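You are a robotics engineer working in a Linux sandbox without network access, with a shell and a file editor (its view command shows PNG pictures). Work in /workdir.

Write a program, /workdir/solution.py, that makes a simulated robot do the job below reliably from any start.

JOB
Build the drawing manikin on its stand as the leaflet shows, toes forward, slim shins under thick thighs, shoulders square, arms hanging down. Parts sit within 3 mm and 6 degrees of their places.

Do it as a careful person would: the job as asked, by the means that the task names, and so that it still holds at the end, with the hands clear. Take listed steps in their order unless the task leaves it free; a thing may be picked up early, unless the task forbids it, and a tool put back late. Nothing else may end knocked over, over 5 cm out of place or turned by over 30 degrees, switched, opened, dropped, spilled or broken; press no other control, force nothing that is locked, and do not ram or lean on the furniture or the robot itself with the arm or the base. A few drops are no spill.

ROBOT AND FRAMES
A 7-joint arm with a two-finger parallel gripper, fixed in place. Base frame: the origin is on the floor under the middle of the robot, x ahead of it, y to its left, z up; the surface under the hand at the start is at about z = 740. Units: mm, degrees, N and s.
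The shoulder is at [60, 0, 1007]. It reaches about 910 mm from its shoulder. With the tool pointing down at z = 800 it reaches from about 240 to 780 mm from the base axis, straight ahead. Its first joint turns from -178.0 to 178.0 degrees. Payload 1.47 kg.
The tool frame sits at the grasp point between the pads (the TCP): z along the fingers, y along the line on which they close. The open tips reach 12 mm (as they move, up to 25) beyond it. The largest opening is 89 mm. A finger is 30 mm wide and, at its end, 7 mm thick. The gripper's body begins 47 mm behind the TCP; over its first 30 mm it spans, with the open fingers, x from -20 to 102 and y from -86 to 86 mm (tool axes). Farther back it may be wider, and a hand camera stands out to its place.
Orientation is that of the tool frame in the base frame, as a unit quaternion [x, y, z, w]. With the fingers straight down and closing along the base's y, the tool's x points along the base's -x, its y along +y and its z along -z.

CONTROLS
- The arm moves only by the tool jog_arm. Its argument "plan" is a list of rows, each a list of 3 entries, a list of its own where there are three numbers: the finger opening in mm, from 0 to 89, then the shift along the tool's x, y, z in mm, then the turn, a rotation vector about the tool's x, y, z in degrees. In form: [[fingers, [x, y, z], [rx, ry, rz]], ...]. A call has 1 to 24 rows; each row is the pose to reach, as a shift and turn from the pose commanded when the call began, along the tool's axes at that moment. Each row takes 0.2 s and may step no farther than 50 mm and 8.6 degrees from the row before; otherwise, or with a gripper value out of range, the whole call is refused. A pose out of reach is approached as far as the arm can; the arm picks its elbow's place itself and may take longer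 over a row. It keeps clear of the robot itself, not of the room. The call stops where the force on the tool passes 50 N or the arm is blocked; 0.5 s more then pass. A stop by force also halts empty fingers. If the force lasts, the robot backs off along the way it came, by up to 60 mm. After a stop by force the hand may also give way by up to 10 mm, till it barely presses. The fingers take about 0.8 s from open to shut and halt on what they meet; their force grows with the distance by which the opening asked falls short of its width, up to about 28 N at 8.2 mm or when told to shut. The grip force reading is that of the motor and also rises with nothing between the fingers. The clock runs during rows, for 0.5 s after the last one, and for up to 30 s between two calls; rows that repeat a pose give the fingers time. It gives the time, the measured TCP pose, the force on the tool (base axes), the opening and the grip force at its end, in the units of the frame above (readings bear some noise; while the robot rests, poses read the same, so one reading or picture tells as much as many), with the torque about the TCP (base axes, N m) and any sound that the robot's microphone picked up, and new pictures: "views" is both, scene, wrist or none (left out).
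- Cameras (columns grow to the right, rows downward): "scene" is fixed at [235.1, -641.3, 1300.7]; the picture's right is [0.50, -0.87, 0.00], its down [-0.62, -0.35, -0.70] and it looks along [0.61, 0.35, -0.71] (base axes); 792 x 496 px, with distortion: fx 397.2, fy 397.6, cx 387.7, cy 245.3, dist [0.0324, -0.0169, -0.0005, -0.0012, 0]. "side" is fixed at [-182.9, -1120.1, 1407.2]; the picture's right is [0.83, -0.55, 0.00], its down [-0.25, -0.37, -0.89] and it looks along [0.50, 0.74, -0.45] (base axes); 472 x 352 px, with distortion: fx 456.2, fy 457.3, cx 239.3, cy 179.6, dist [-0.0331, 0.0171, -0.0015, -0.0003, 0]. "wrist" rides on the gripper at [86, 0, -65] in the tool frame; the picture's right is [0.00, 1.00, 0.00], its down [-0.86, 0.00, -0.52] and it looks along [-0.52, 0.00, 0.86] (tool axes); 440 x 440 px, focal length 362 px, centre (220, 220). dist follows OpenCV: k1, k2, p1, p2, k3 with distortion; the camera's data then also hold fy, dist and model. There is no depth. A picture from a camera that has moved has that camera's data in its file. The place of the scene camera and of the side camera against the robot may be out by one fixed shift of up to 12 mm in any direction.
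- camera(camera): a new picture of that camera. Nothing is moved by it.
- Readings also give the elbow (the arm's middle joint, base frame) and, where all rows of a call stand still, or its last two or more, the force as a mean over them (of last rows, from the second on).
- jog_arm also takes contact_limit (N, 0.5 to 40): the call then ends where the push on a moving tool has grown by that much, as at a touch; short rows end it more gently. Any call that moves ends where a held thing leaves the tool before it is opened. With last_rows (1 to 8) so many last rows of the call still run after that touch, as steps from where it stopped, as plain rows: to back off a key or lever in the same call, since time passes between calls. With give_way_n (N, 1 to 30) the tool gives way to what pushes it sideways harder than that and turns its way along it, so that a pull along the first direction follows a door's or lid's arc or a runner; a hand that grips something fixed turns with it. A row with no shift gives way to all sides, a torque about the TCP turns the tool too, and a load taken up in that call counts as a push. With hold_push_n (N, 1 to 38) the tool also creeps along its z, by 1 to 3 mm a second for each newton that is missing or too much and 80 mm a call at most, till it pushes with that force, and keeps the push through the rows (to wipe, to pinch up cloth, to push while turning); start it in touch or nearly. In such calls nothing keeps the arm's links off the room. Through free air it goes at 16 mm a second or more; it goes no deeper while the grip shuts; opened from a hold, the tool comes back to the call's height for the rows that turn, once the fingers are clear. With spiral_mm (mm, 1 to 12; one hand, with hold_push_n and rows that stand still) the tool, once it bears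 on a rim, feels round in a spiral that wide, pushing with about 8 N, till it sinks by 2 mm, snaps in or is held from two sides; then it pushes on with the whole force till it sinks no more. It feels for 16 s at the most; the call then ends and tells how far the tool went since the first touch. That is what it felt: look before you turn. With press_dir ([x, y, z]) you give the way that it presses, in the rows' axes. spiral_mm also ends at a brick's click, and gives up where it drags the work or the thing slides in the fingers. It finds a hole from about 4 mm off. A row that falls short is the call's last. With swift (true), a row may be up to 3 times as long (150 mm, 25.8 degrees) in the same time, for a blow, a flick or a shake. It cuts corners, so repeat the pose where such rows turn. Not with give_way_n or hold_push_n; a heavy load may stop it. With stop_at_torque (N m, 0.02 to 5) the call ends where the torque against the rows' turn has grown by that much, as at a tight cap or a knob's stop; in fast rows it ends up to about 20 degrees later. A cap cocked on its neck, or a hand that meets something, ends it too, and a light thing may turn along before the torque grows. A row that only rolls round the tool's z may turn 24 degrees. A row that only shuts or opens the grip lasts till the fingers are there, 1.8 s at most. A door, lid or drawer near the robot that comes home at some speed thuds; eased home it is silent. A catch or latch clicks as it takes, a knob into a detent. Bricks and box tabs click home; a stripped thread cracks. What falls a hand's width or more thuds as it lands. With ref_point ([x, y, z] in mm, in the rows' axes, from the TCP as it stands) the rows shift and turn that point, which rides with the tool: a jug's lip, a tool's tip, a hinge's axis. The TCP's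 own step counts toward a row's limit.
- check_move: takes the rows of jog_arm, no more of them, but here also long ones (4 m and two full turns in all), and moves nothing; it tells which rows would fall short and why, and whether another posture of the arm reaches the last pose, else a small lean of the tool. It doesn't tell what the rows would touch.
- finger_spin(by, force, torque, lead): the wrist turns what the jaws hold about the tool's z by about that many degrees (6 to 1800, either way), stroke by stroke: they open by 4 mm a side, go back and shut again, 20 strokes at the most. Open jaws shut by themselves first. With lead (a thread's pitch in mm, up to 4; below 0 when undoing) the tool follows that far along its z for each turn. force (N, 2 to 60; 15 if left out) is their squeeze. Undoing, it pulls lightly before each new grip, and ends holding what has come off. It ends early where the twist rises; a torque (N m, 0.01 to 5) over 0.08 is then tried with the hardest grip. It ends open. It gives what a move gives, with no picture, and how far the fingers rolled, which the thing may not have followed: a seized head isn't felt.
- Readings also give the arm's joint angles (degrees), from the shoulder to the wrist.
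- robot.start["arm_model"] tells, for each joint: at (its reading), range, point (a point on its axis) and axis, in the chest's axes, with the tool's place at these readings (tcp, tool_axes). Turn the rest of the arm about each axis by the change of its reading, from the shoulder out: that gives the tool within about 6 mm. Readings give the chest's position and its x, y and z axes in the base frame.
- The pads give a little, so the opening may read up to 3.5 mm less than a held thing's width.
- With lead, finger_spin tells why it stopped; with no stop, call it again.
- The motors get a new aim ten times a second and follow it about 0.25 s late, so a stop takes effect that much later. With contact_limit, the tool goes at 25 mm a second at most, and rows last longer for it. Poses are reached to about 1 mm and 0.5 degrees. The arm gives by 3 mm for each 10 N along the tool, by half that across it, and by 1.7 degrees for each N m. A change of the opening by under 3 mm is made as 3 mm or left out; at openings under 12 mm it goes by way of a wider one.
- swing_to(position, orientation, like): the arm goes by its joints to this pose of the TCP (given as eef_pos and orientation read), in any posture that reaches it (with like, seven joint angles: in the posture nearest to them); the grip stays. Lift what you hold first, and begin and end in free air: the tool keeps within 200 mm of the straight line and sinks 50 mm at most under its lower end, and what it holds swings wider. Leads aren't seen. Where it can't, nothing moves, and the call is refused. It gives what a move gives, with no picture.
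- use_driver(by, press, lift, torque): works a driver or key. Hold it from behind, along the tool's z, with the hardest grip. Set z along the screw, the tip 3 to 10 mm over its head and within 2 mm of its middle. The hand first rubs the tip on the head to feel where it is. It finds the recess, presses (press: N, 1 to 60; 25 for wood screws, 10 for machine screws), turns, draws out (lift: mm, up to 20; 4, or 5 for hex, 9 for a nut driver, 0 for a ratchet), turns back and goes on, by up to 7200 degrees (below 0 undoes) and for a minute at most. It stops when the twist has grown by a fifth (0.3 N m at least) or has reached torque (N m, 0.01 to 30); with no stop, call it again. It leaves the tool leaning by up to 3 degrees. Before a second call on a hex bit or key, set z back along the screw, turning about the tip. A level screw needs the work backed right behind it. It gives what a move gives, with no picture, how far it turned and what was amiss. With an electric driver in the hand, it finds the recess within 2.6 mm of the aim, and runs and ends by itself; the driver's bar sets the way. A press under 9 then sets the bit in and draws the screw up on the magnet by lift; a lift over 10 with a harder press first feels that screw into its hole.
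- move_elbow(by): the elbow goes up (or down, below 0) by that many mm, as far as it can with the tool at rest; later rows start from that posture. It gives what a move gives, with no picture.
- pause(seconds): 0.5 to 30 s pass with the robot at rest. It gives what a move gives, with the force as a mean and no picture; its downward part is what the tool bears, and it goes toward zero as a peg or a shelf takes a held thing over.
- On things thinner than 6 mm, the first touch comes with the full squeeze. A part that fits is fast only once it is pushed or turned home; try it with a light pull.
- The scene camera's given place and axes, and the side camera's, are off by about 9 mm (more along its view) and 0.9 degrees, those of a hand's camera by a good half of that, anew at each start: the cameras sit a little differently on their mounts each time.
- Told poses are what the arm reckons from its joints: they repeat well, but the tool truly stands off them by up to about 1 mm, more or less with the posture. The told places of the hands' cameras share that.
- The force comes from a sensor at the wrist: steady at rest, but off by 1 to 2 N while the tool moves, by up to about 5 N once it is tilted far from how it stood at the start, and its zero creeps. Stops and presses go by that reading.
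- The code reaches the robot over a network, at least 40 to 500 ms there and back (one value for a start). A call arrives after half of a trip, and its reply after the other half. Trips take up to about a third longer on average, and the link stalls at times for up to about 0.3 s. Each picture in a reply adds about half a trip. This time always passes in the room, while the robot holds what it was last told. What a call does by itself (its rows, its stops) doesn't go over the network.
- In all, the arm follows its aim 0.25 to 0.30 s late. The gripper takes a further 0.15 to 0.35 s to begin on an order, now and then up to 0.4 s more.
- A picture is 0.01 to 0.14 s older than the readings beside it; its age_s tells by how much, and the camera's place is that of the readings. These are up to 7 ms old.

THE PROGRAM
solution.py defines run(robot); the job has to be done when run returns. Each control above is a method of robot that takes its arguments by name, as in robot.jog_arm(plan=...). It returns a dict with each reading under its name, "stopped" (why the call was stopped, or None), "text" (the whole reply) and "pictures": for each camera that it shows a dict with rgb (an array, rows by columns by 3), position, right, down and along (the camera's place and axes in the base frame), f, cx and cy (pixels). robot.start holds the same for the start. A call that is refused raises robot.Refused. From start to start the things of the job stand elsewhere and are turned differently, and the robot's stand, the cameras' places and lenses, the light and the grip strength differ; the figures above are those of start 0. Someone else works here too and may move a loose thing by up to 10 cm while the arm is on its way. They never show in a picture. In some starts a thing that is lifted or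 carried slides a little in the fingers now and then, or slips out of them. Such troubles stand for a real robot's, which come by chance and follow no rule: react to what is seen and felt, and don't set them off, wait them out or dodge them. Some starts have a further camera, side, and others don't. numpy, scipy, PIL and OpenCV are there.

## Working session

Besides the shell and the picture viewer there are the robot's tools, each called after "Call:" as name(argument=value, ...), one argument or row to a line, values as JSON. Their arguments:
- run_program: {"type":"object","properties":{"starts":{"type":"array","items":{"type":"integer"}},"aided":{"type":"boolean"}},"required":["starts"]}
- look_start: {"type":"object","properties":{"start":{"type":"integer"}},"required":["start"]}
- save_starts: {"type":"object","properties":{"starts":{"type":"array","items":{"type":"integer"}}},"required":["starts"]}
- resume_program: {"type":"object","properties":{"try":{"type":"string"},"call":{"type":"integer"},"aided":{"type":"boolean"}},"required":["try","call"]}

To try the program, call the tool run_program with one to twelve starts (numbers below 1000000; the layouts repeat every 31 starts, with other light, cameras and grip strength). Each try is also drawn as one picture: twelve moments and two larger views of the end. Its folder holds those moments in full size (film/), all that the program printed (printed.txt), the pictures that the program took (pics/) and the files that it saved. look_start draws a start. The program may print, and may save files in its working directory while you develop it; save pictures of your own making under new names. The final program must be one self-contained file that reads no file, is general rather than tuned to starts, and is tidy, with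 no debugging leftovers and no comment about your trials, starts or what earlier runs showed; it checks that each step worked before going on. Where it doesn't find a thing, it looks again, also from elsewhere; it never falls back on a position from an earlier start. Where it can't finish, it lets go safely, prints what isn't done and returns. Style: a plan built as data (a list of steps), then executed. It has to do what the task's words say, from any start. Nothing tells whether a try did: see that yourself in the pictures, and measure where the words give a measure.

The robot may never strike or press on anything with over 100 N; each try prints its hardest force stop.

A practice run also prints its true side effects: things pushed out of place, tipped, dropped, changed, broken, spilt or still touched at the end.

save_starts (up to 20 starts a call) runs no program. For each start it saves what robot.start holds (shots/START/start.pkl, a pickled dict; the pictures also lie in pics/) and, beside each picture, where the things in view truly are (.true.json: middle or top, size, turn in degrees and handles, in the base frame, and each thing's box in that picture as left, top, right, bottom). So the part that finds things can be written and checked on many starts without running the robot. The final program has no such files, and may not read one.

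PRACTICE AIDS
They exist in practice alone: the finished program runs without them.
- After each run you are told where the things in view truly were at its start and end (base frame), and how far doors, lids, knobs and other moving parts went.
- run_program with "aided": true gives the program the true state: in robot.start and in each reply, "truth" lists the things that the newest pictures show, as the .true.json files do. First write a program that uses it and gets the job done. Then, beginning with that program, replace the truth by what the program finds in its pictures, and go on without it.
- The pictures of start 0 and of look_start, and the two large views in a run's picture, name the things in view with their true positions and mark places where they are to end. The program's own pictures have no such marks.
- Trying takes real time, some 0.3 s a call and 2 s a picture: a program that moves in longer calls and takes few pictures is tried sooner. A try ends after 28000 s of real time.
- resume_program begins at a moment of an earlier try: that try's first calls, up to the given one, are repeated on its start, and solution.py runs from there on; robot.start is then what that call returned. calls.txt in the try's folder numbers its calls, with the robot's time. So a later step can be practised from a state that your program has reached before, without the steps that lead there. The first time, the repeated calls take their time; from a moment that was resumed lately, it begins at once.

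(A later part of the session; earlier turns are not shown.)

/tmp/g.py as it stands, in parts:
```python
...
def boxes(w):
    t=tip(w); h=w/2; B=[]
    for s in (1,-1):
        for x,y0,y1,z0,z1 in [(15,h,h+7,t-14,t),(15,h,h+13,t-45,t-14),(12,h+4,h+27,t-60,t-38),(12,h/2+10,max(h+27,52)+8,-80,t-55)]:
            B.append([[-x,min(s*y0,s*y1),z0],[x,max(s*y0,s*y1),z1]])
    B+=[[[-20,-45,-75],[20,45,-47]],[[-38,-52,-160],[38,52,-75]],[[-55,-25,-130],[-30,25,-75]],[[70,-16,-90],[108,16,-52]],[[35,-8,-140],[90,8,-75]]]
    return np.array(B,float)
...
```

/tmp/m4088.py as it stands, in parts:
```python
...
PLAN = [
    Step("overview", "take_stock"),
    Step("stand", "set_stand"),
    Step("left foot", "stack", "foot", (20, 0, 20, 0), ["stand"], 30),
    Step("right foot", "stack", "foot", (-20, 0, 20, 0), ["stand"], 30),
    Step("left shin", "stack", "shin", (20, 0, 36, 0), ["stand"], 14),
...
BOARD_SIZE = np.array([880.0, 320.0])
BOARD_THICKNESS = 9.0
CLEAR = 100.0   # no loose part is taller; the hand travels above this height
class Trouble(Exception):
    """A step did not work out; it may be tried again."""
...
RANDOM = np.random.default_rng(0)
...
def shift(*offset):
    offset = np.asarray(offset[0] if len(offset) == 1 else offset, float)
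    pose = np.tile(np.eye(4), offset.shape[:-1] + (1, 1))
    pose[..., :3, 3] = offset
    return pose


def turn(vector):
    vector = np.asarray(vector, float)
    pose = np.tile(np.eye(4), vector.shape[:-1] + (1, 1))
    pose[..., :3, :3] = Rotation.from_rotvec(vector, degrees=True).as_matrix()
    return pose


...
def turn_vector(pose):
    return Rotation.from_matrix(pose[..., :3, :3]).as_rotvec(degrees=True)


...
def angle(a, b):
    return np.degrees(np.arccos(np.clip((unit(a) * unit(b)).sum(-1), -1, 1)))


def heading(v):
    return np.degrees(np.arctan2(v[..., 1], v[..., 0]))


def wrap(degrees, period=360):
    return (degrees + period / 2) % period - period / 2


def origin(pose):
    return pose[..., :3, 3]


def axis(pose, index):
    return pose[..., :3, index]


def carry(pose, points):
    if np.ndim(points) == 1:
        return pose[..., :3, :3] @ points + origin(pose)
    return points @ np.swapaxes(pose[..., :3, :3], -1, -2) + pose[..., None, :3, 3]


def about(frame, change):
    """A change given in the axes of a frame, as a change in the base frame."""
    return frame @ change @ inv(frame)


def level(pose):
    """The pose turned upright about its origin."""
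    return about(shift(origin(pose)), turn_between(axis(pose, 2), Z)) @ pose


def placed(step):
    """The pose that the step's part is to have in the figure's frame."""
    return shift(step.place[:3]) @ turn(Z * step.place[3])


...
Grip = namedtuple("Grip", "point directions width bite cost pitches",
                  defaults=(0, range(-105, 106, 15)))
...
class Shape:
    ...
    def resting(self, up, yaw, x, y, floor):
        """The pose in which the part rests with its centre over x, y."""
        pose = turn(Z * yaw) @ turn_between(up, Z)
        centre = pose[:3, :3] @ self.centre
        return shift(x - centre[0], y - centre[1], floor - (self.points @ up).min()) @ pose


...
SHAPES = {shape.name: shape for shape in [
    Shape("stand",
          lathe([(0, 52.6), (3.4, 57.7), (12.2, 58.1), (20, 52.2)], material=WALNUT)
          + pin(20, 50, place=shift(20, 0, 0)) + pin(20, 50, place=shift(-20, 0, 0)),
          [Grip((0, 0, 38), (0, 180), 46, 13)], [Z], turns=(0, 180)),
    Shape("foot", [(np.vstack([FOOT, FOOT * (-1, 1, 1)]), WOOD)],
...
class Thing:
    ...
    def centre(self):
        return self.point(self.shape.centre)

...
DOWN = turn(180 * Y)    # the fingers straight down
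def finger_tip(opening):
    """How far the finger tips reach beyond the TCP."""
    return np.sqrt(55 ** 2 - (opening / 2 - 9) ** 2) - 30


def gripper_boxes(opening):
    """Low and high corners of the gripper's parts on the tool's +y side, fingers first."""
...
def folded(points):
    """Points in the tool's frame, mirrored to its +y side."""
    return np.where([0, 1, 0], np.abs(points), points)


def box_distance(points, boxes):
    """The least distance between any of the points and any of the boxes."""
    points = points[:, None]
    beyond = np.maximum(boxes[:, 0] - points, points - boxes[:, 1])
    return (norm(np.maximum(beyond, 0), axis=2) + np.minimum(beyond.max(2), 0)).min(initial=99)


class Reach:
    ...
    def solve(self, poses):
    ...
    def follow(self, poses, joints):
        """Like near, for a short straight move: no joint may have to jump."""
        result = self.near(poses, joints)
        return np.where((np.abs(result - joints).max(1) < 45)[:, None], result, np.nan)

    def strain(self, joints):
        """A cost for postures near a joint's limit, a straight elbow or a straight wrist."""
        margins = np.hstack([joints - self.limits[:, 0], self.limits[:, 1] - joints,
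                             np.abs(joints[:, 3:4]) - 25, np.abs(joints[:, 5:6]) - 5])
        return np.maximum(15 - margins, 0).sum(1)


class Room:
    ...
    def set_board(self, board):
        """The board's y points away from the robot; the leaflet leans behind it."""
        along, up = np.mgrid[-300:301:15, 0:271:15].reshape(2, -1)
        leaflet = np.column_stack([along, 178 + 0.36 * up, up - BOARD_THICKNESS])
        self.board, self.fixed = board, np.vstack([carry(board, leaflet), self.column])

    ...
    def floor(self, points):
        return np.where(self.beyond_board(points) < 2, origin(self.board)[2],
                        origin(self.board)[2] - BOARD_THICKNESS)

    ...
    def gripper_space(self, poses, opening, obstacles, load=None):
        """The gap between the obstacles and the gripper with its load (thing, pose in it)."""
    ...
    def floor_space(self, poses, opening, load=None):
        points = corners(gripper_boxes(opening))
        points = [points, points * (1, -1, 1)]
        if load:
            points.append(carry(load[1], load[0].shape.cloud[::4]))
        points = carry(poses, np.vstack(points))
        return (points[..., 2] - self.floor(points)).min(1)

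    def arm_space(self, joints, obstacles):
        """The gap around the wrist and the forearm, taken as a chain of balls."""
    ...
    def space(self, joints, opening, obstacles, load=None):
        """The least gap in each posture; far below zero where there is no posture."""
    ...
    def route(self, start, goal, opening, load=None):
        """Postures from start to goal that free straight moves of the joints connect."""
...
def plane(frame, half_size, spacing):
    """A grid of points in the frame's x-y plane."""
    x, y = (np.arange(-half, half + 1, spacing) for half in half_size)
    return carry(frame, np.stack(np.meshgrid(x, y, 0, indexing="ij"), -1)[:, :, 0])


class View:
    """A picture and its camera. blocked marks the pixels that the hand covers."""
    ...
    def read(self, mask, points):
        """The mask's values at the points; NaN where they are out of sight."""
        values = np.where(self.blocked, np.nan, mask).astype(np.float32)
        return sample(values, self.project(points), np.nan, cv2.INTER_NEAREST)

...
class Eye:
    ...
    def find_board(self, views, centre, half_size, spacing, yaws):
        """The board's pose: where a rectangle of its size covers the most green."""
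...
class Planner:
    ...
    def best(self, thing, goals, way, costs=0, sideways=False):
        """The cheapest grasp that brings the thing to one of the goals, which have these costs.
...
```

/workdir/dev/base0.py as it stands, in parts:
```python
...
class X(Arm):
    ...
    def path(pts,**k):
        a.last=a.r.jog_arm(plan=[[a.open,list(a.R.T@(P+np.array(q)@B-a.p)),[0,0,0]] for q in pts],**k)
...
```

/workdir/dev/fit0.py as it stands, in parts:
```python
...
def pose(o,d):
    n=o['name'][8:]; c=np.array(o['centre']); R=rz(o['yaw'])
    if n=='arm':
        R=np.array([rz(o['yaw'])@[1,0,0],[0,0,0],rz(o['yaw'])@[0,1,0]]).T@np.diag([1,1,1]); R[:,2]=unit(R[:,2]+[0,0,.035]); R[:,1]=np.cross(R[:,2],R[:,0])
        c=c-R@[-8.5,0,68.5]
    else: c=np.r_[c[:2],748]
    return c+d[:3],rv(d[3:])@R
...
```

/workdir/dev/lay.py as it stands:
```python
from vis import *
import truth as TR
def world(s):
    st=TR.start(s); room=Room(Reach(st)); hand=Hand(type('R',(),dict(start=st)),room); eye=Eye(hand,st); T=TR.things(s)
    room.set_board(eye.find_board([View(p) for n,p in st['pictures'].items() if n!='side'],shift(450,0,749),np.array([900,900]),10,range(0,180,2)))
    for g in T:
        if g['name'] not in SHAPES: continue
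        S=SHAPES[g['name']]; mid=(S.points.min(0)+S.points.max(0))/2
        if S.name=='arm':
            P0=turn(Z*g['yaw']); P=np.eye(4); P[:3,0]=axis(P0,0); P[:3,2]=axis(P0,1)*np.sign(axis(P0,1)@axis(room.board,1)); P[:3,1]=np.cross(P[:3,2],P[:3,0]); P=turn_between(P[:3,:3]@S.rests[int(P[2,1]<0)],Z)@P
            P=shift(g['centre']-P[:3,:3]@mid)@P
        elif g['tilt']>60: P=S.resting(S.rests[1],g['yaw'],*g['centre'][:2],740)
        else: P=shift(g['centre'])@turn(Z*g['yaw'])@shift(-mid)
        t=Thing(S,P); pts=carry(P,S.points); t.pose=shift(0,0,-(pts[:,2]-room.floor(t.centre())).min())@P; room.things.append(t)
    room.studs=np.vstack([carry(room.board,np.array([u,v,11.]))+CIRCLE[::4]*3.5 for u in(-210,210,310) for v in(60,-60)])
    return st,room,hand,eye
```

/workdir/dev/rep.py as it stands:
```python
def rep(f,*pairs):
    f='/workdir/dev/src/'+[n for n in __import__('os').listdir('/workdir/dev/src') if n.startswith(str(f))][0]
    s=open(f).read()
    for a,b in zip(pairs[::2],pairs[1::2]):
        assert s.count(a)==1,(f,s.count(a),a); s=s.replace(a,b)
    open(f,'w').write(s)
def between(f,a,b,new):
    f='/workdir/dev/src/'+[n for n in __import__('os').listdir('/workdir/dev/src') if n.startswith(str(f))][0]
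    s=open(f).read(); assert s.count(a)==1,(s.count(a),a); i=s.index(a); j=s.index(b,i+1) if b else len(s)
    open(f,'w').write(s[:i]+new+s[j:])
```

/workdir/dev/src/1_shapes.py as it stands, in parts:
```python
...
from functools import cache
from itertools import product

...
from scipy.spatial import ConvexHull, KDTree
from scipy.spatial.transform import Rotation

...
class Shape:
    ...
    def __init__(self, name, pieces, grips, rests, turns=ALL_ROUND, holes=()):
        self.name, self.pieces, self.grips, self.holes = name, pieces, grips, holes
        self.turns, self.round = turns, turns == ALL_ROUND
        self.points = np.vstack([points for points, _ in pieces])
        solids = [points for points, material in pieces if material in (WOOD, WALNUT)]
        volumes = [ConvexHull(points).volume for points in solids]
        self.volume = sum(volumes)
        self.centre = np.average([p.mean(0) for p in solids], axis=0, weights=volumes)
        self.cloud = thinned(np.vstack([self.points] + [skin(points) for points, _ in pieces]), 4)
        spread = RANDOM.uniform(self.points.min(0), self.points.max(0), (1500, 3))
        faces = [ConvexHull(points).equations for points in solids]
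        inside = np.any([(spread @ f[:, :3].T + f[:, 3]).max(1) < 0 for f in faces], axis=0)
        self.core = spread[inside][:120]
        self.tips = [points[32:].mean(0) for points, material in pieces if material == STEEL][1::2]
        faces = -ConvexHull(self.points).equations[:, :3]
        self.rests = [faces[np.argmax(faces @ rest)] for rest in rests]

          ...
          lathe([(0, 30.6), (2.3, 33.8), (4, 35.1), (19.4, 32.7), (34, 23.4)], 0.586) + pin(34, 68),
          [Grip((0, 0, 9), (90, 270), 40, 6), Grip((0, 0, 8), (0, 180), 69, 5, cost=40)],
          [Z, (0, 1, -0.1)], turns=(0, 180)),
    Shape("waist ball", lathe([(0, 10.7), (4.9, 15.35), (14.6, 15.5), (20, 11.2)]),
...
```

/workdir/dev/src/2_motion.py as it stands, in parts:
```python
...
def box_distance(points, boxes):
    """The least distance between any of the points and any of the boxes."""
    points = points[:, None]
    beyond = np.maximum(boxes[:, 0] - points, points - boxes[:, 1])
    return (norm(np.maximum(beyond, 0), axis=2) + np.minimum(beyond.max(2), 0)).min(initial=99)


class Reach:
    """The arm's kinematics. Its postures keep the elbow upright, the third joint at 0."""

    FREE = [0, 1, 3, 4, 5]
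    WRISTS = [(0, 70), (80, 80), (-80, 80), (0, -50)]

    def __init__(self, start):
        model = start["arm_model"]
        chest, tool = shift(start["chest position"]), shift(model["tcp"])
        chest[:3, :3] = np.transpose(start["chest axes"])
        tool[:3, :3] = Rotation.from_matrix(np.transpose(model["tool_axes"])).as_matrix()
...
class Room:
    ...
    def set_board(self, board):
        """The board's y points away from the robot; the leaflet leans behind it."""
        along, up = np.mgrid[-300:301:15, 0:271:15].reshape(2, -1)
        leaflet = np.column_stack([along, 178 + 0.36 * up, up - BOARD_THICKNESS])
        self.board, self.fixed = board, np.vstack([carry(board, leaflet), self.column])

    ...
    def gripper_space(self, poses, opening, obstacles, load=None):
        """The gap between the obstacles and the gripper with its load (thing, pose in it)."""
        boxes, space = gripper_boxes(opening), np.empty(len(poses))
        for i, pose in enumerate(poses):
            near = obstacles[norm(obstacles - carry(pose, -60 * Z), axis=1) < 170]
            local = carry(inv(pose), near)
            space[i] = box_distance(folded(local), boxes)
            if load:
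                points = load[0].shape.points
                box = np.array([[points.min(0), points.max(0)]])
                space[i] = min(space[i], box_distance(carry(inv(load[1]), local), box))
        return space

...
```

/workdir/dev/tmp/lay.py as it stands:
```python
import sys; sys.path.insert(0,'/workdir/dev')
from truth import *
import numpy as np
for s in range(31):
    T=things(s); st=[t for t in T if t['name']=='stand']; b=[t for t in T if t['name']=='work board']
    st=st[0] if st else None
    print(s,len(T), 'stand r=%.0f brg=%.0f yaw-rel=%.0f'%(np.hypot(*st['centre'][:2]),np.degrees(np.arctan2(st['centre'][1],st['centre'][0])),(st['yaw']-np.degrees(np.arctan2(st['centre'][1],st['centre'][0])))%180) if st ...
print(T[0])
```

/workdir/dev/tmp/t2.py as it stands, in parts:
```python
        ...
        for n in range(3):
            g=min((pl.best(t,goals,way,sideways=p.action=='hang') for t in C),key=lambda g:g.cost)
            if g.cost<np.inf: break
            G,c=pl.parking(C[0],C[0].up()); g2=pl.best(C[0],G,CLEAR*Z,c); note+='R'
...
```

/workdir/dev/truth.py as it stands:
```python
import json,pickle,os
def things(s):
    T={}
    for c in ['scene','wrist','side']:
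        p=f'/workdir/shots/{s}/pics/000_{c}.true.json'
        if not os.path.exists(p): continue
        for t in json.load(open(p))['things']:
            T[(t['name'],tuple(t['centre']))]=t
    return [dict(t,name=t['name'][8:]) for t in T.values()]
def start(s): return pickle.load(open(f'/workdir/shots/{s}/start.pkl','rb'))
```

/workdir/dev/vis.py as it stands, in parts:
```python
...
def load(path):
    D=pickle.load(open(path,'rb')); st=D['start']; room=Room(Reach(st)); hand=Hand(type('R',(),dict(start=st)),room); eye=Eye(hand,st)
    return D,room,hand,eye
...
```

View /tmp/a.png

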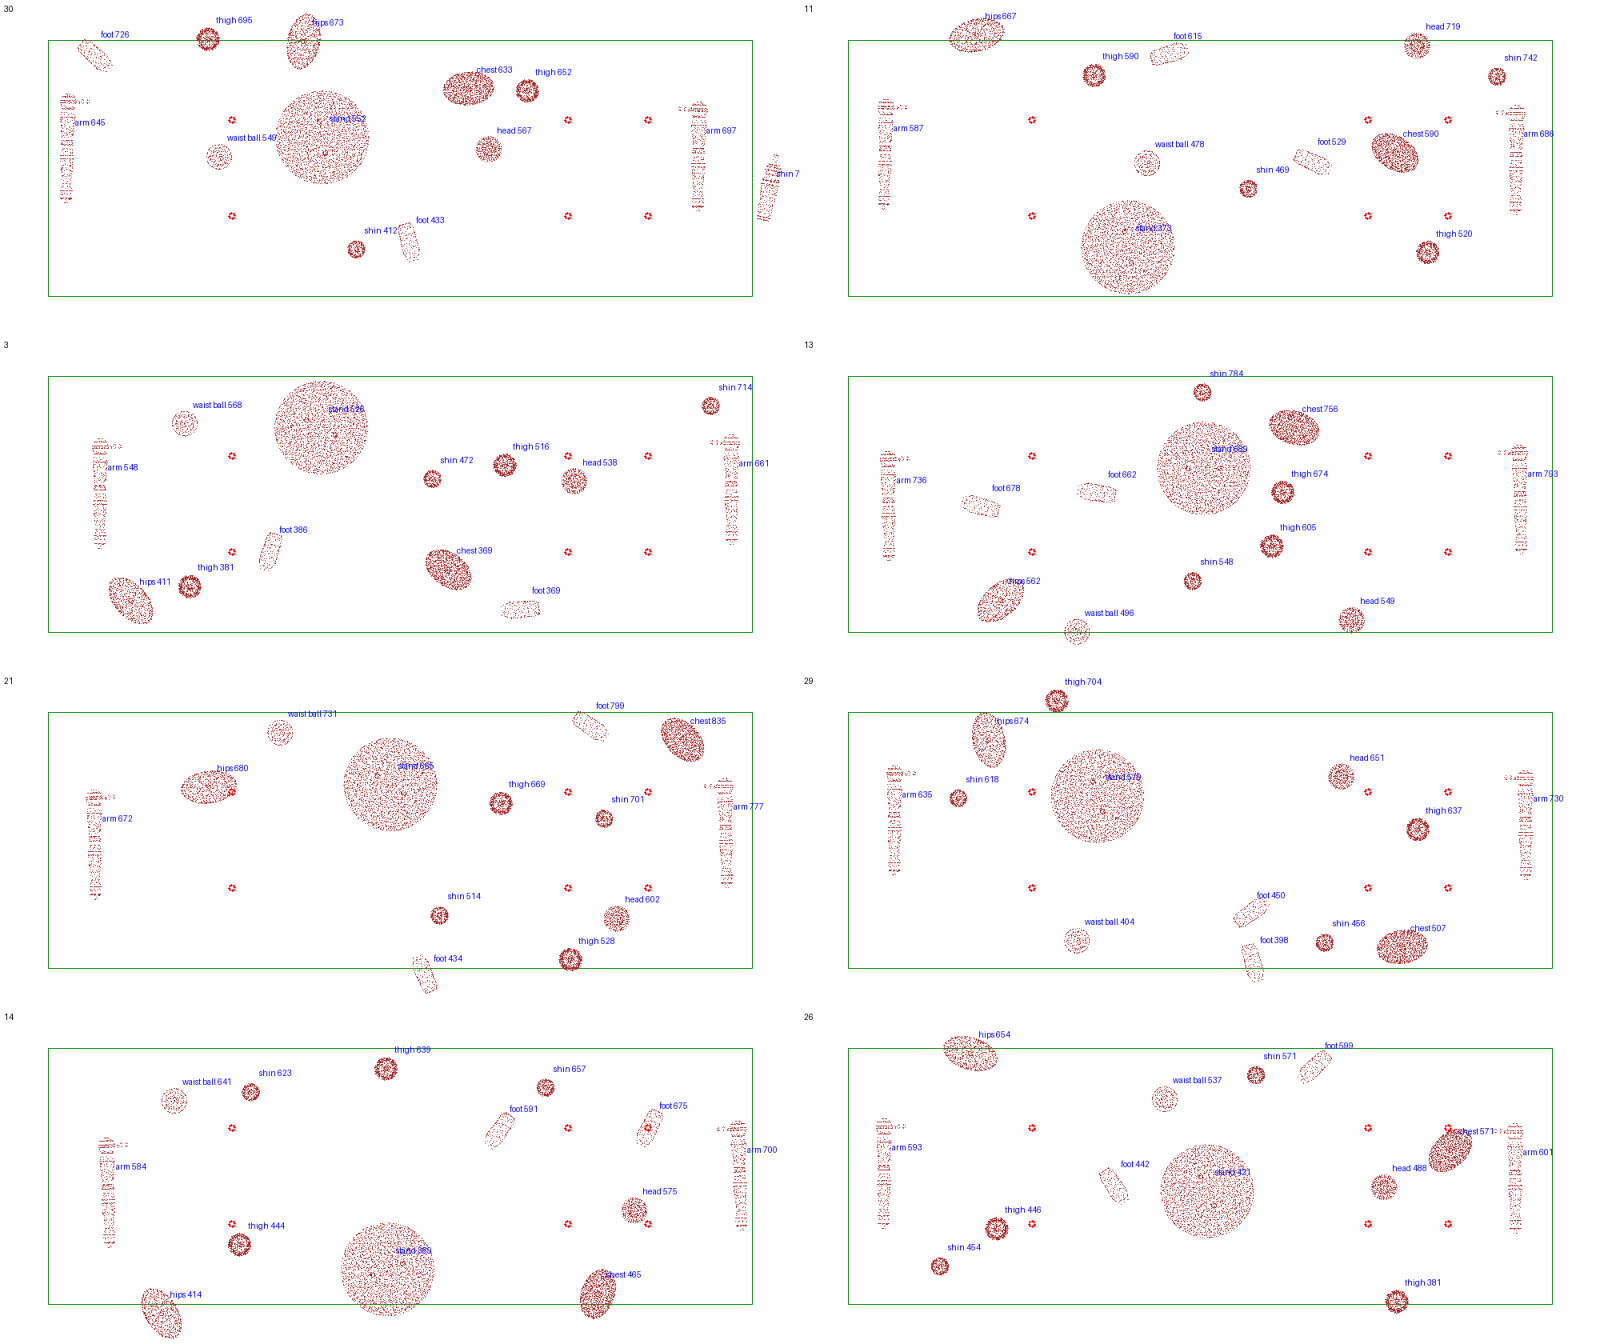

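```bash
cd /workdir/dev; cat > tmp/t6.py <<'E'
import sys; sys.path.insert(0,'/workdir/dev')
from lay import *
for s in range(31):
    T=TR.things(s); b=[t for t in T if t['name']=='work board']; l=[t for t in T if t['name']=='leaflet']; A=[t for t in T if t['name']=='arm']
    if not b: continue
    B=shift(*b[0]['centre'][:2],749)@turn(Z*b[0]['yaw']); B=B@turn(Z*(0 if axis(B,1)@origin(B)>0 else 180))
    print(s,[(carry(inv(B),np.array(t['centre'])).round(),t['size'],round(wrap(t['yaw']-b[0]['yaw'],180)),t['tilt']) for t in l],[carry(inv(B),np.array(t['centre']))[:2].round() for t in A], 'max v',max(carry(inv(B),np.array(t['centre']))[1].round() for t in T if t['name'] in SHAPES))
E
python tmp/t6.py
```

```text
0 [(array([-37., 324., 124.]), [420.0, 193.0, 265.0], 9, 0)] [array([-387.,   -0.]), array([386.,   4.])] max v 144.0
3 [] [array([-386.,   -1.]), array([387.,   4.])] max v 108.0
4 [] [array([-387.,    1.]), array([386.,   1.])] max v 117.0
6 [] [array([-387.,    2.]), array([387.,   2.])] max v 127.0
7 [] [array([-386.,    5.]), array([387.,  -1.])] max v 145.0
8 [] [array([-387.,    2.]), array([386.,   1.])] max v 150.0
9 [(array([-46., 318., 124.]), [420.0, 193.0, 265.0], 1, 0)] [array([-386.,    4.]), array([386.,  -0.])] max v 148.0
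10 [(array([-21., 319., 124.]), [420.0, 193.0, 265.0], -8, 0)] [array([-387.,    2.]), array([386.,   1.])] max v 154.0
12 [(array([-26., 327., 124.]), [420.0, 193.0, 265.0], 0, 0)] [array([-387.,    3.]), array([386.,   1.])] max v 110.0
14 [] [array([-386.,    5.]), array([388.,  -2.])] max v 147.0
15 [] [array([-386.,    4.]), array([387.,  -0.])] max v 127.0
16 [] [array([-387.,    4.]), array([387.,  -1.])] max v 132.0
17 [(array([ -1., 315., 124.]), [420.0, 193.0, 265.0], 0, 0)] [array([-387.,    5.]), array([386.,  -1.])] max v 154.0
18 [] [array([-387.,    4.]), array([387.,  -1.])] max v 158.0
20 [] [array([-386.,    3.]), array([387.,   0.])] max v 147.0
22 [] [array([-386.,    3.]), array([387.,  -1.])] max v 137.0
23 [] [array([-386.,    3.]), array([387.,  -1.])] max v 156.0
24 [] [array([-386.,    1.]), array([387.,   1.])] max v 147.0
26 [] [array([-387.,    5.]), array([386.,  -1.])] max v 155.0
27 [] [array([-386.,   -0.]), array([387.,   5.])] max v 153.0
28 [] [array([-386.,    3.]), array([387.,   0.])] max v 152.0
29 [(array([-16., 327., 124.]), [420.0, 193.0, 265.0], -11, 0)] [array([-386.,    4.]), array([387.,  -2.])] max v 153.0
```

```bash
cd /workdir/dev; cat > tmp/e1.py <<'E'
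import sys; sys.path.insert(0,'/workdir/dev')
from rep import *
rep(2,'''        along, up = np.mgrid[-300:301:15, 0:271:15].reshape(2, -1)
        leaflet = np.column_stack([along, 178 + 0.36 * up, up - BOARD_THICKNESS])
''','''        along, up = np.mgrid[-270:271:15, 0:271:15].reshape(2, -1)
        behind = np.maximum(208 - 0.17 * np.abs(along), 180) + 0.36 * up
        leaflet = np.column_stack([along, behind, up - BOARD_THICKNESS])
''')
rep(1,'''          [Grip((0, 0, 9), (90, 270), 40, 6), Grip((0, 0, 8), (0, 180), 69, 5, cost=40)],
''','''          [Grip((0, 0, 9), (90, 270), 40, 6), Grip((0, 0, 19), (90, 270), 39, 5, cost=30),
           Grip((0, 0, 8), (0, 180), 69, 5, cost=40)],
''')
s=open('/workdir/dev/lay.py').read()
s=s.replace("    room.set_board(eye.find_board([View(p) for n,p in st['pictures'].items() if n!='side'],shift(450,0,749),np.array([900,900]),10,range(0,180,2)))\n","""    A=np.array([t['centre'] for t in T if t['name']=='arm']); B=shift(*A.mean(0)[:2],749)@turn(Z*heading(A[1]-A[0])); B=B@turn(Z*(0 if axis(B,1)@origin(B)>0 else 180)); room.set_board(B@shift(0,-1.7,0))\n""")
s=s.replace("t.pose=shift(0,0,-(pts[:,2]-room.floor(t.centre())).min())@P;","t.pose=shift(0,0,(740 if g['foot_top_z'][0]<741 and g['tilt'] not in range(5,60) else 749)-pts[:,2].min())@P;")
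open('/workdir/dev/lay.py','w').write(s)
s=open('/workdir/dev/tmp/t2.py').read()
s=s.replace("""            g=min((pl.best(t,goals,way,sideways=p.action=='hang') for t in C),key=lambda g:g.cost)
""","""            GG=[pl.best(t,goals,way,sideways=p.action=='hang') for t in C]; g=min(GG,key=lambda g:g.cost)
            if p.name=='left arm': note+=str([round(min(x.cost,999)) for x in GG])
""")
open('/workdir/dev/tmp/t2.py','w').write(s)
E
python tmp/e1.py; export OMP_NUM_THREADS=1; (python tmp/t2.py 30 11 3 14 1 > /tmp/o1 2>&1 &  python tmp/t2.py 13 21 29 26 20  > /tmp/o2 2>&1; wait); cat /tmp/o1 /tmp/o2
```

```text
30 r=552 turn 20 rel 28 fo:64/15/15 fo:127/30/30 sh:5/0/0 sh:119/4/90(6s) th:6/0/0 th:9/0/0 hi:150/45/45(6s) wa:24/0/0 ch:7/0/0 he:6/0/0 ar[41, 41]:41/2/90(25s) ar:FAILRRR 64
11 r=373 turn 0 rel 11 fo:38/0/0 fo:39/0/0 sh:5/0/0 sh:8/0/0 th:4/0/0 th:8/0/0 hi:29/0/0 wa:39/15/15(12s) ch:5/0/0 he:8/0/0 ar[41, 41]:41/2/90(14s) ar:41/2/90 40
 3 r=526 turn -40 rel 19 fo:37/0/0 fo:55/0/0 sh:5/0/0 sh:8/0/0 th:4/0/0 th:8/0/0 hi:19/0/0 wa:24/0/0 ch:7/0/0 he:7/0/0 ar[41, 41]:41/2/90(37s) ar:FAILRRR 62
14 r=389 turn 65 rel 0 fo:44/0/0 fo:FAILR sh:5/0/0 sh:7/0/0 th:5/0/0 th:8/0/0 hi:19/0/0 wa:24/0/0 ch:5/0/0 he:7/0/0 ar[41, 41]:41/2/90(22s) ar:41/2/90 36
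 1 r=700 turn -80 rel 109 fo:37/0/0 fo:59/0/0 sh:6/0/0 sh:8/0/0 th:4/0/0 th:7/0/0 hi:36/15/15 wa:39/15/15(6s) ch:25/30/30 he:11/15/15 ar[999, 243]:243/32/120 ar:44/2/90(7s) 35
13 r=689 turn -15 rel 79 fo:37/0/0 fo:39/0/0 sh:5/0/0 sh:14/15/15 th:6/0/0 th:14/0/0 hi:19/0/0 wa:29/15/15(5s) ch:72/15/15(6s) he:11/15/15 ar:FAIL[999, 999]R[999, 999]R[999, 999]R ar:FAILRRR 43
21 r=665 turn -15 rel 47 fo:37/0/0 fo:FAILR sh:5/0/0 sh:7/0/0 th:4/0/0 th:8/0/0 hi:19/0/0 wa:24/0/0 ch:64/30/30 he:11/15/15 ar[999, 108]:108/17/105 ar:41/2/90 28
29 r=579 turn 20 rel 32 fo:37/0/0 fo:39/0/0 sh:5/0/0 sh:7/0/0 th:4/0/0 th:11/0/0 hi:19/0/0 wa:24/0/0 ch:5/0/0 he:7/0/0 ar[41, 41]:41/2/90(22s) ar:FAILRRR 48
26 r=421 turn -30 rel 177 fo:37/0/0 fo:41/0/0 sh:5/0/0 sh:7/0/0 th:5/0/0 th:8/0/0 hi:59/15/15 wa:39/15/15(12s) ch:8/0/0 he:6/0/0 ar[41, 41]:41/2/90 ar:41/2/90(19s) 48
20 r=521 turn 65 rel 164 fo:37/0/0 fo:54/0/0 sh:5/0/0 sh:29/30/30 th:5/0/0 th:8/0/0 hi:19/0/0 wa:39/15/15(5s) ch:6/0/0 he:13/15/15 ar[999, 41]:41/2/90 ar:104/17/105(27s) 52
```

```bash
cd /workdir/dev; cat > src/4_grasps.py <<'E'


# ----------------------------------------------------------------------------- grasps

# A way to hold a shape: the tool's poses in the part's frame, one for each closing direction.
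# The open tool stands askew by roll; the part rights itself as the fingers close.
Way = namedtuple("Way", "cost grip holds roll")
# Where the tool takes or leaves a part: its pose there, and the postures from which it
# gets there along a straight line, empty and laden.
Station = namedtuple("Station", "cost pose empty laden")
Grasp = namedtuple("Grasp", "cost thing grip hold roll pick place goal")
NO_GRASP = Grasp(np.inf, *[None] * 7)

ROOM_TO_TAKE = 10.0     # how much wider than a part the fingers open
STAND_OFF = 42.0        # how far from its pin or hole a part is held for aiming


def room_to_leave(shape):
    return 4.5 if shape.name == "arm" else 8.0


@cache
def ways_to_hold(shape):
    ways = []
    for grip in shape.grips:
        frames = shift(grip.point) @ turn(np.outer(np.subtract(grip.directions, 90), Z)) @ DOWN
        for pitch, aside, bite in product(grip.pitches, (0, 9, -9), (1, 0.7, 0.35)):
            back = shift(aside, 0, bite * grip.bite - finger_tip(grip.width))
            holds = frames @ turn(Y * pitch) @ back
            own = folded(carry(inv(holds[0]), shape.cloud))
            if box_distance(own, gripper_boxes(grip.width + ROOM_TO_TAKE)) > 2:
                cost = grip.cost + abs(aside) + 25 * (1 - bite) + 6 * (pitch < 0)
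                ways += [Way(cost + 6 * abs(roll), grip, holds, about(inv(back), turn(X * roll)))
                         for roll in ([0] if shape.round or abs(pitch) > 30 else [0, 9, -9, 18, -18])]
    return ways


class Planner:
    """Chooses how to hold a part so that the arm can both take it and bring it to its goal."""

    def __init__(self, room):
        self.room, self.reach = room, room.reach

    def hover(self, poses, opening):
        """Where the empty hand stands before it goes straight to the poses."""
        back = poses @ shift(-55 * Z)
        up = Z - axis(poses, 1) * axis(poses, 1)[:, 2:]
        lift = np.maximum(CLEAR - self.room.floor_space(back, opening), 15)
        return shift(up * lift[:, None]) @ back

    def stations(self, poses, width, opening, obstacles, line):
        """The stations at the poses, which the laden hand leaves or enters along line.

        Coming from the side, the inner finger may just brush the waist.
        """
        room, reach, line = self.room, self.reach, np.broadcast_to(line, (len(poses), 3))
        brush = 3 if norm(line[0, :2]) > 20 else 0
        stations = [Station(np.inf, pose, None, None) for pose in poses]
        gaps = np.minimum(room.gripper_space(poses, opening, obstacles) + brush,
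                          5 * room.floor_space(poses, width) - 8)
        numbers = np.flatnonzero(gaps > 1)
        joints = reach.solve(poses[numbers])
        numbers, joints = (rows[np.isfinite(joints[:, 0])] for rows in (numbers, joints))
        if not len(numbers):
            return stations
        poses, gaps = poses[numbers], np.minimum(gaps[numbers], room.arm_space(joints, obstacles) - 5)
        costs, ends = reach.strain(joints), []
        for end, fingers in ((self.hover(poses, opening), opening), (shift(line[numbers]) @ poses, width)):
            posture = joints
            for share in (0.25, 0.55, 1):
                posture = reach.follow(shift(share * (origin(end) - origin(poses))) @ poses, posture)
                gaps = np.minimum(gaps, room.space(posture, fingers, obstacles) + brush)
            ends.append(posture)
        for number, cost, gap, empty, laden in zip(numbers, costs, gaps, *ends):
            if gap > 1:
                stations[number] = Station(cost + 90 / gap, stations[number].pose, empty, laden)
        return stations

    def best(self, thing, goals, line, costs=0):
        """The cheapest grasp that brings the thing along line to one of the goals.

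        The fingers had best point down; where the line is level, they must end up level.
        """
        shape, obstacles, options = thing.shape, self.room.obstacles(but=[thing]), []
        for way in ways_to_hold(shape):
            poses = thing.pose @ way.holds @ way.roll
            picks = way.cost + angle(axis(poses, 2), -Z) ** 2 / 100
            picks[self.room.floor_space(poses, way.grip.width) < 1.8] = np.inf
            slants = angle(axis(goals @ way.holds[:, None], 2), -Z)
            places = costs + (slants ** 2 / 100 if line[2] > 20
                              else np.where(np.abs(slants - 90) < 7, 0, np.inf))
            options.append(((picks + places.min(1)).min(), way, poses, picks, places))
        best = NO_GRASP
        for least, way, poses, pick_costs, place_costs in sorted(options, key=lambda o: o[0]):
            if least + 12 >= best.cost:
                break
            width = way.grip.width
            picks = self.stations(poses, width, width + ROOM_TO_TAKE, obstacles, CLEAR * Z)
            pick_costs = pick_costs + [pick.cost for pick in picks]
            for i in np.argsort(pick_costs)[:1 if shape.round else None]:
                totals = pick_costs[i] + place_costs[i]
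                worth = np.flatnonzero(totals < min(best.cost, totals.min() + 80))
                if len(worth):
                    places = self.stations(goals[worth] @ way.holds[i], width,
                                           width + room_to_leave(shape), obstacles, line)
                    cost, j, place = min(zip(totals[worth] + [p.cost for p in places], worth, places))
                    if cost < best.cost:
                        best = Grasp(cost, thing, way.grip, way.holds[i], way.roll, picks[i], place, goals[j])
        return best

    def arm_costs(self, figures, step):
        """The costs of bringing an arm to the figures, held from its back or from its front."""
        way = min(ways_to_hold(SHAPES["arm"]), key=lambda way: way.cost + abs(way.holds[0, 2, 2]))
        spine = carry(figures[0], np.outer(range(0, 360, 10), Z))
        obstacles, goals = np.vstack([self.room.fixed, spine]), figures @ placed(step)
        line = axis(goals, 0) * (step.depth + STAND_OFF)
        return np.minimum([[station.cost for station in self.stations(
            goals @ hold, way.grip.width, way.grip.width, obstacles, line)] for hold in way.holds], 100)

    def stand_turn(self, stand):
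        """By how much to turn the stand so that the hand can bring both arms from the side."""
        turns = np.arange(-100, 101, 5)
        figures = stand.pose @ turn(np.outer(turns, Z))
        left, right = (self.arm_costs(figures, step) for step in PLAN if step.action == "hang")
        costs = gaussian_filter1d(left + right[::-1], 1.2)
        costs = costs.min(0) + 0.1 * costs.max(0) + np.abs(turns) / 10 + 5 * (turns != 0)
        return turns[2:-2][costs[2:-2].argmin()]

    def twist(self, stand, degrees):
        """A grasp of the stand's pins with which the wrist can turn it that far."""
        obstacles = self.room.obstacles(but=[stand])
        poses = stand.pose @ turn(np.outer(np.linspace(0, degrees, 6), Z))
        for way in sorted(ways_to_hold(stand.shape), key=lambda way: way.cost + 99 * way.holds[0, 2, 2]):
            for hold in way.holds:
                stations = self.stations(poses @ hold, way.grip.width, way.grip.width + ROOM_TO_TAKE,
                                         obstacles, 30 * Z)
                if (max(station.cost for station in stations) < np.inf
                        and np.abs(np.diff([station.laden for station in stations], axis=0)).max() < 45):
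                    return Grasp(0, stand, way.grip, hold, np.eye(4), stations[0], stations[-1], poses[-1])
        raise Trouble("the stand can't be turned")

    def parking(self, thing, up):
        """Poses on free spots of the board for a part that lay with up on top, and their costs."""
        room, shape = self.room, thing.shape
        spots = plane(room.board, BOARD_SIZE / 2 - 50, 25).reshape(-1, 3)
        gaps = KDTree(room.obstacles(but=[thing])[:, :2]).query(spots[:, :2])[0]
        needed = 50 + norm(shape.points - shape.centre, axis=1).max()
        spot_costs = 2 * np.maximum(needed - gaps, 0) + np.abs(norm(spots[:, :2], axis=1) - 520) / 10
        rests = [(shape.rests[0], 0), (up, 70)] + [(rest, 40) for rest in shape.rests[1:]]
        goals, costs = [], []
        for _ in range(2):
            spot = spots[spot_costs.argmin()]
            for (rest, cost), yaw, drop in product(rests, range(0, 360, 45), (0, 10)):
                goals.append(shape.resting(rest, yaw, *spot[:2], spot[2] + drop))
                costs.append(spot_costs.min() + cost + 3 * drop)
            spot_costs[norm(spots - spot, axis=1) < 120] = np.inf
        return np.array(goals), np.array(costs)

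    def park(self, thing):
        goals, costs = self.parking(thing, thing.up())
        return self.best(thing, goals, CLEAR * Z, costs)

    def next_grasp(self, figure, step, later):
        """The grasp that mounts the step's part or, failing that, one that makes it easier.

        later lists the steps that are still to come. Also tells which of the two it is.
        """
        loose = [thing for thing in self.room.things if thing.home is None]
        things = [thing for thing in loose if thing.shape.name == step.part]
        if not things:
            raise Trouble(f"no {step.part} is to be seen")
        goals = figure @ placed(step) @ turn(np.outer(SHAPES[step.part].turns, Z))
        line = Z * max(step.depth + STAND_OFF, CLEAR - step.place[2])
        if step.action == "hang":
            line = axis(goals[0], 0) * (step.depth + STAND_OFF)
            sides = [step] + [other for other in later if other.action == "hang"]
            costs = [self.arm_costs(figure[None], side)[:, 0] for side in sides]
            things = min(permutations(things), key=lambda arms: sum(
                cost[int(arm.up()[1] > 0)] for cost, arm in zip(costs, arms)))[:1]
        direct = min((self.best(thing, goals, line) for thing in things), key=lambda g: g.cost)
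        if direct.cost < 130:
            return direct, True
        parked = min(map(self.park, things), key=lambda g: g.cost)
        if direct.cost < parked.cost + 60:
            return direct, True
        neighbours = [other for other in loose if 0 < norm(other.centre() - things[0].centre()) < 130]
        if parked is NO_GRASP:
            parked = min(map(self.park, neighbours), key=lambda g: g.cost, default=NO_GRASP)
        if parked is NO_GRASP:
            raise Trouble(f"the {step.part} is out of the hand's reach")
        return parked, False
E
cat > tmp/e1.py <<'E'
import sys; sys.path.insert(0,'/workdir/dev')
from rep import *
rep(1,'from itertools import product','from itertools import permutations, product')
E
python tmp/e1.py; cat > tmp/t2.py <<'E'
import sys; sys.path.insert(0,'/workdir/dev')
from lay import *
for s in map(int,sys.argv[1:]):
    st,room,hand,eye=world(s); pl=Planner(room); stand=[t for t in room.things if t.shape.name=='stand'][0]; stand.home=np.eye(4)
    room.studs=room.studs[KDTree(np.vstack([carry(t.pose,t.shape.cloud) for t in room.things])).query(room.studs)[0]>8]
    t0=time.time(); d=pl.stand_turn(stand); out=[]
    if d: stand.pose=pl.twist(stand,d).goal
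    if axis(stand.pose,1)@origin(stand.pose)<0: stand.pose=stand.pose@turn(Z*180)
    rel=(heading(axis(stand.pose,0))-heading(origin(stand.pose)))%180; q=hand.joints
    for t in room.things:
        if t.shape.round and t.up()[2]<.9: t.pose=t.pose@turn(Z*(heading(t.up())+90))
    for i,p in list(enumerate(PLAN))[2:14]:
        t1=time.time(); note=''
        try:
            for n in range(3):
                g,direct=pl.next_grasp(stand.pose,p,PLAN[i+1:])
                r1=room.route(q,g.pick.empty,g.grip.width+10); r2=room.route(g.pick.laden,g.place.laden,g.grip.width,(g.thing,inv(g.hold))); q=g.place.empty
                g.thing.pose=g.goal
                if direct: break
                note+=f'R[{g.thing.shape.name[:2]}{g.cost:.0f}/{angle(axis(g.pick.pose,2),-Z):.0f}/{angle(axis(g.place.pose,2),-Z):.0f}]'
            else: raise Trouble('loop')
        except Trouble as e: out.append(f'FAIL {p.name} {note} {e};'); t=[t for t in room.things if t.home is None and t.shape.name==p.part][0]; t.home=1; t.pose=stand.pose@placed(p); continue
        g.thing.home=1; dt=time.time()-t1
        if g.cost>65 or note or dt>8: out.append(f'{p.part[:2]}{note}:{g.cost:.0f}/{angle(axis(g.pick.pose,2),-Z):.0f}/{angle(axis(g.place.pose,2),-Z):.0f}'+(f'roll{turn_vector(g.roll)[0]:.0f}' if norm(turn_vector(g.roll))>1 else '')+(f'({dt:.0f}s)' if dt>5 else ''))
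    print('%2d r=%d turn %d rel %d'%(s,norm(origin(stand.pose)[:2]),d,rel),' '.join(out),round(time.time()-t0),flush=True)
E
export OMP_NUM_THREADS=1; (python tmp/t2.py 30 11 3 14 1 > /tmp/o1 2>&1 &  python tmp/t2.py 13 21 29 26 20  > /tmp/o2 2>&1; wait); cat /tmp/o1 /tmp/o2
```

```text
30 r=552 turn 20 rel 28 fo:127/30/30 sh:119/4/90(6s) hi:93/9/0roll9 36
11 r=373 turn 0 rel 11 wa:39/15/15(13s) ar:41/2/90(11s) 40
 3 r=526 turn -40 rel 19 ar:41/2/90(12s) 34
14 r=389 turn 65 rel 0 FAIL right foot R[he5/0/0]R[ar127/2/2] the foot is out of the hand's reach; ar:41/2/90(17s) 39
 1 r=700 turn -80 rel 109 arR[ar103/32/32]:41/2/90 34
13 r=689 turn -15 rel 79 ch:72/15/15(8s) arR[ar95/17/17]:44/2/90(12s) ar:81/2/90(7s) 52
21 r=665 turn -15 rel 47 fo:143/9/0roll9(6s) arR[ar71/2/2]:42/2/90 31
29 r=579 turn 20 rel 32  24
26 r=421 turn -30 rel 177 wa:39/15/15(13s) ar:41/2/90(44s) 73
20 r=521 turn 65 rel 164 arR[ar53/17/17]:41/2/90(15s) 40
```

```bash
cd /workdir/dev; cat > tmp/t7.py <<'E'
import sys; sys.path.insert(0,'/workdir/dev')
from lay import *
st,room,hand,eye=world(14)
print([(t['name'],t['centre'],t['tilt'],t['foot_top_z'],carry(inv(room.board),np.array(t['centre'])).round()) for t in TR.things(14) if t['name']=='foot'])
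E
python tmp/t7.py; python -m cProfile -s cumtime tmp/t2.py 26 2>&1 | head -40 | cut -c1-150
```

```text
[('foot', [534.0, 245.0, 757.0], 0, [749.0, 765.0], array([96., 66.,  8.])), ('foot', [662.0, 108.0, 757.0], 0, [749.0, 765.0], array([283.,  64.,   8.]))]
26 r=421 turn -30 rel 177 wa:39/15/15(14s) ar:41/2/90(19s) 55
         11150646 function calls (11134509 primitive calls) in 56.548 seconds

   Ordered by: cumulative time

   ncalls  tottime  percall  cumtime  percall filename:lineno(function)
    434/1    0.007    0.000   56.554   56.554 {built-in method builtins.exec}
        1    0.003    0.003   56.554   56.554 t2.py:1(<module>)
     1184    0.086    0.000   36.866    0.031 m4173.py:445(space)
     1352    2.863    0.002   32.353    0.024 m4173.py:413(gripper_space)
       12    0.001    0.000   29.175    2.431 m4173.py:1106(next_grasp)
29664/29416    0.019    0.000   28.927    0.001 {built-in method builtins.min}
       27    0.009    0.000   28.909    1.071 m4173.py:1123(<genexpr>)
       15    0.240    0.016   28.900    1.927 m4173.py:1022(best)
      177    0.069    0.000   26.201    0.148 m4173.py:994(stations)
       24    0.071    0.003   24.414    1.017 m4173.py:455(route)
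    54305    7.723    0.000   22.432    0.000 m4173.py:311(box_distance)
      272    0.024    0.000   21.880    0.080 m4173.py:463(free)
      256    0.012    0.000   20.463    0.080 m4173.py:470(clear)
   329647   19.241    0.000   19.241    0.000 {method 'reduce' of 'numpy.ufunc' objects}
    94566    0.126    0.000   10.839    0.000 {method 'max' of 'numpy.ndarray' objects}
    94811    0.063    0.000   10.715    0.000 _methods.py:41(_amax)
   112954    1.816    0.000    9.007    0.000 _linalg.py:2623(norm)
     1344    0.819    0.001    7.528    0.006 m4173.py:343(near)
     9512    1.439    0.000    6.567    0.001 m4173.py:334(forward)
     1323    0.152    0.000    6.276    0.005 m4173.py:434(arm_space)
     7301    0.197    0.000    4.027    0.001 m4173.py:426(floor_space)
      888    0.014    0.000    3.689    0.004 m4173.py:375(follow)
   170512    2.652    0.000    3.043    0.000 m4173.py:114(carry)
     1324    2.244    0.002    2.910    0.002 _kdtree.py:353(__init__)
       64    0.006    0.000    2.284    0.036 __init__.py:1(<module>)
    71706    1.246    0.000    2.241    0.000 m4173.py:71(turn)
    69467    1.136    0.000    2.215    0.000 _linalg.py:557(inv)
      177    0.023    0.000    2.163    0.012 m4173.py:364(solve)
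     7301    0.139    0.000    2.134    0.000 m4173.py:405(floor)
     1324    1.931    0.001    2.073    0.002 _kdtree.py:363(query)
        9    0.077    0.009    2.068    0.230 m4173.py:965(ways_to_hold)
     7301    0.393    0.000    1.984    0.000 m4173.py:402(beyond_board)
   136559    0.494    0.000    1.735    0.000 m4173.py:64(shift)
        5    0.001    0.000    1.478    0.296 m4173.py:1054(arm_costs)
```

```bash
cd /workdir/dev; cat > tmp/e1.py <<'E'
import sys; sys.path.insert(0,'/workdir/dev')
from rep import *
between(2,'    points = points[:, None]\n','\n\nclass Reach','''    points, (low, high) = points.T.copy()[:, None], boxes.transpose(1, 2, 0)[..., None]
    beyond = np.maximum(low - points, points - high)
    return (norm(np.maximum(beyond, 0), axis=0) + np.minimum(beyond.max(0), 0)).min(initial=99)
''')
between(2,'        boxes, space = gripper_boxes(opening), np.empty(len(poses))','        return space','''        boxes, space = gripper_boxes(opening), np.empty(len(poses))
        for i, distances in enumerate(cdist(carry(poses, -60 * Z), obstacles)):
            local = carry(inv(poses[i]), obstacles[distances < (210 if load else 160)])
            space[i] = box_distance(folded(local), boxes)
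            if load:
                space[i] = min(space[i], box_distance(carry(inv(load[1]), local), load[0].shape.box))
''')
rep(1,'from scipy.spatial.transform','from scipy.spatial.distance import cdist\nfrom scipy.spatial.transform',
'''        spread = RANDOM.uniform(self.points.min(0), self.points.max(0), (1500, 3))
''','''        self.box = np.array([[self.points.min(0), self.points.max(0)]])
        spread = RANDOM.uniform(*self.box[0], (1500, 3))
''')
rep(4,'"cost grip holds roll")','"cost grip opening holds roll")','''Grasp = namedtuple("Grasp", "cost thing grip hold roll pick place goal")
NO_GRASP = Grasp(np.inf, *[None] * 7)

ROOM_TO_TAKE = 10.0     # how much wider than a part the fingers open
''','''Grasp = namedtuple("Grasp", "cost thing way hold pick place goal")
NO_GRASP = Grasp(np.inf, *[None] * 6)

''','''            if box_distance(own, gripper_boxes(grip.width + ROOM_TO_TAKE)) > 2:
                cost = grip.cost + abs(aside) + 25 * (1 - bite) + 6 * (pitch < 0)
                ways += [Way(cost + 6 * abs(roll), grip, holds, about(inv(back), turn(X * roll)))
                         for roll in ([0] if shape.round or abs(pitch) > 30 else [0, 9, -9, 18, -18])]
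''','''            if box_distance(own, gripper_boxes(grip.width + 10)) > 2:
                cost = grip.cost + abs(aside) + 25 * (1 - bite) + 6 * (pitch < 0)
                ways += [Way(cost + 6 * abs(roll), grip, grip.width + 10, holds, about(inv(back), turn(X * roll)))
                         for roll in ([0] if shape.round or abs(pitch) > 30 else [0, 9, -9, 18, -18])]
                ways.append(Way(cost + 45, grip, grip.width + 4.5, holds, np.eye(4)))
''','self.stations(poses, width, width + ROOM_TO_TAKE, obstacles, CLEAR * Z)','self.stations(poses, width, way.opening, obstacles, CLEAR * Z)',
'Grasp(cost, thing, way.grip, way.holds[i], way.roll, picks[i], place, goals[j])','Grasp(cost, thing, way, way.holds[i], picks[i], place, goals[j])',
'''self.stations(poses @ hold, way.grip.width, way.grip.width + ROOM_TO_TAKE,
                                         obstacles, 30 * Z)''','self.stations(poses @ hold, way.grip.width, way.opening, obstacles, 30 * Z)',
'Grasp(0, stand, way.grip, hold, np.eye(4), stations[0]','Grasp(0, stand, way, hold, stations[0]')
s=open('/workdir/dev/tmp/t2.py').read().replace('g.grip.width+10','g.way.opening').replace('g.grip.','g.way.grip.').replace('g.roll','g.way.roll')
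open('/workdir/dev/tmp/t2.py','w').write(s)
E
python tmp/e1.py; export OMP_NUM_THREADS=1; (python tmp/t2.py 14 26 11 > /tmp/o1 2>&1 &  python tmp/t1.py 4 30 8 9 > /tmp/o2 2>&1; wait); cat /tmp/o1 /tmp/o2
```

```text
14 r=389 turn 65 rel 0 fo:116/0/0 ar:41/2/90(8s) 24
26 r=421 turn -30 rel 177 ar:41/2/90(14s) 32
11 r=373 turn 0 rel 11  23
stand yaw -0.4 [-0.19 -0.85  1.67 -0.03 -0.   -0.02]
4 [1454]
[368, 294, 257, 235, 144, 111, 83, 80, 69, 49, 36, 33]
28.5 studs [[-377, 65], [-209, -59], [-209, 61], [-123, 81], [210, -59], [210, 61], [309, -59], [309, 61]]
stand yaw -0.0 [-0.48 -0.24 -0.14 -0.06  0.07  0.05]
30 [1482, 103, 11, 5, 4]
[340, 318, 280, 268, 136, 128, 106, 102, 70, 63, 52, 29, 19]
   foot thigh [ 92.59 112.29 -47.  ] [0. 0. 1.] 0 0.0 4.0 27
29.1 studs [[-376, 65], [-327, 126], [-208, -58], [-208, 62], [-55, -36], [210, -59], [211, 61], [311, -59], [312, 60], [381, 63]]
stand yaw 1.0 [ 0.66 -1.09  1.41 -0.06 -0.11 -0.13]
8 [1514, 84]
[317, 276, 252, 247, 123, 109, 104, 77, 76, 49, 45, 39, 13]
   arm foot [ 24.05 149.8  -10.39] [ 0.29 -0.96  0.  ] 0 0.28 72.0 95
   shin shin [ 2.31  0.43 -0.74] [ 0.   -0.01  1.  ] 0 0.78 193.0 144
30.6 studs [[-209, 61], [-208, -58], [210, 61], [211, -59], [310, -59], [310, 61], [381, 65]]
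stand yaw 0.6 [ 0.28 -1.41  2.36 -0.05 -0.01  0.03]
9 [1445, 21, 5]
[380, 296, 284, 235, 124, 119, 97, 75, 73, 67, 64, 49, 44, 13, 5]
   waist ball leaflet [ -53.6  -112.76 -123.11] [ 0. -0.  1.] 0 0.3 98.0 80
   thigh leaflet [-69.47  35.09 -86.94] [-0.  0.  1.] 0 0.25 57.0 88
   head stand [161.81 -33.16  -7.38] [0. 0. 1.] 0 0.15 39.0 22
33.7 studs [[-380, 65], [-210, 61], [-209, -58], [209, -56], [209, 62], [308, 63], [309, -56]]
```

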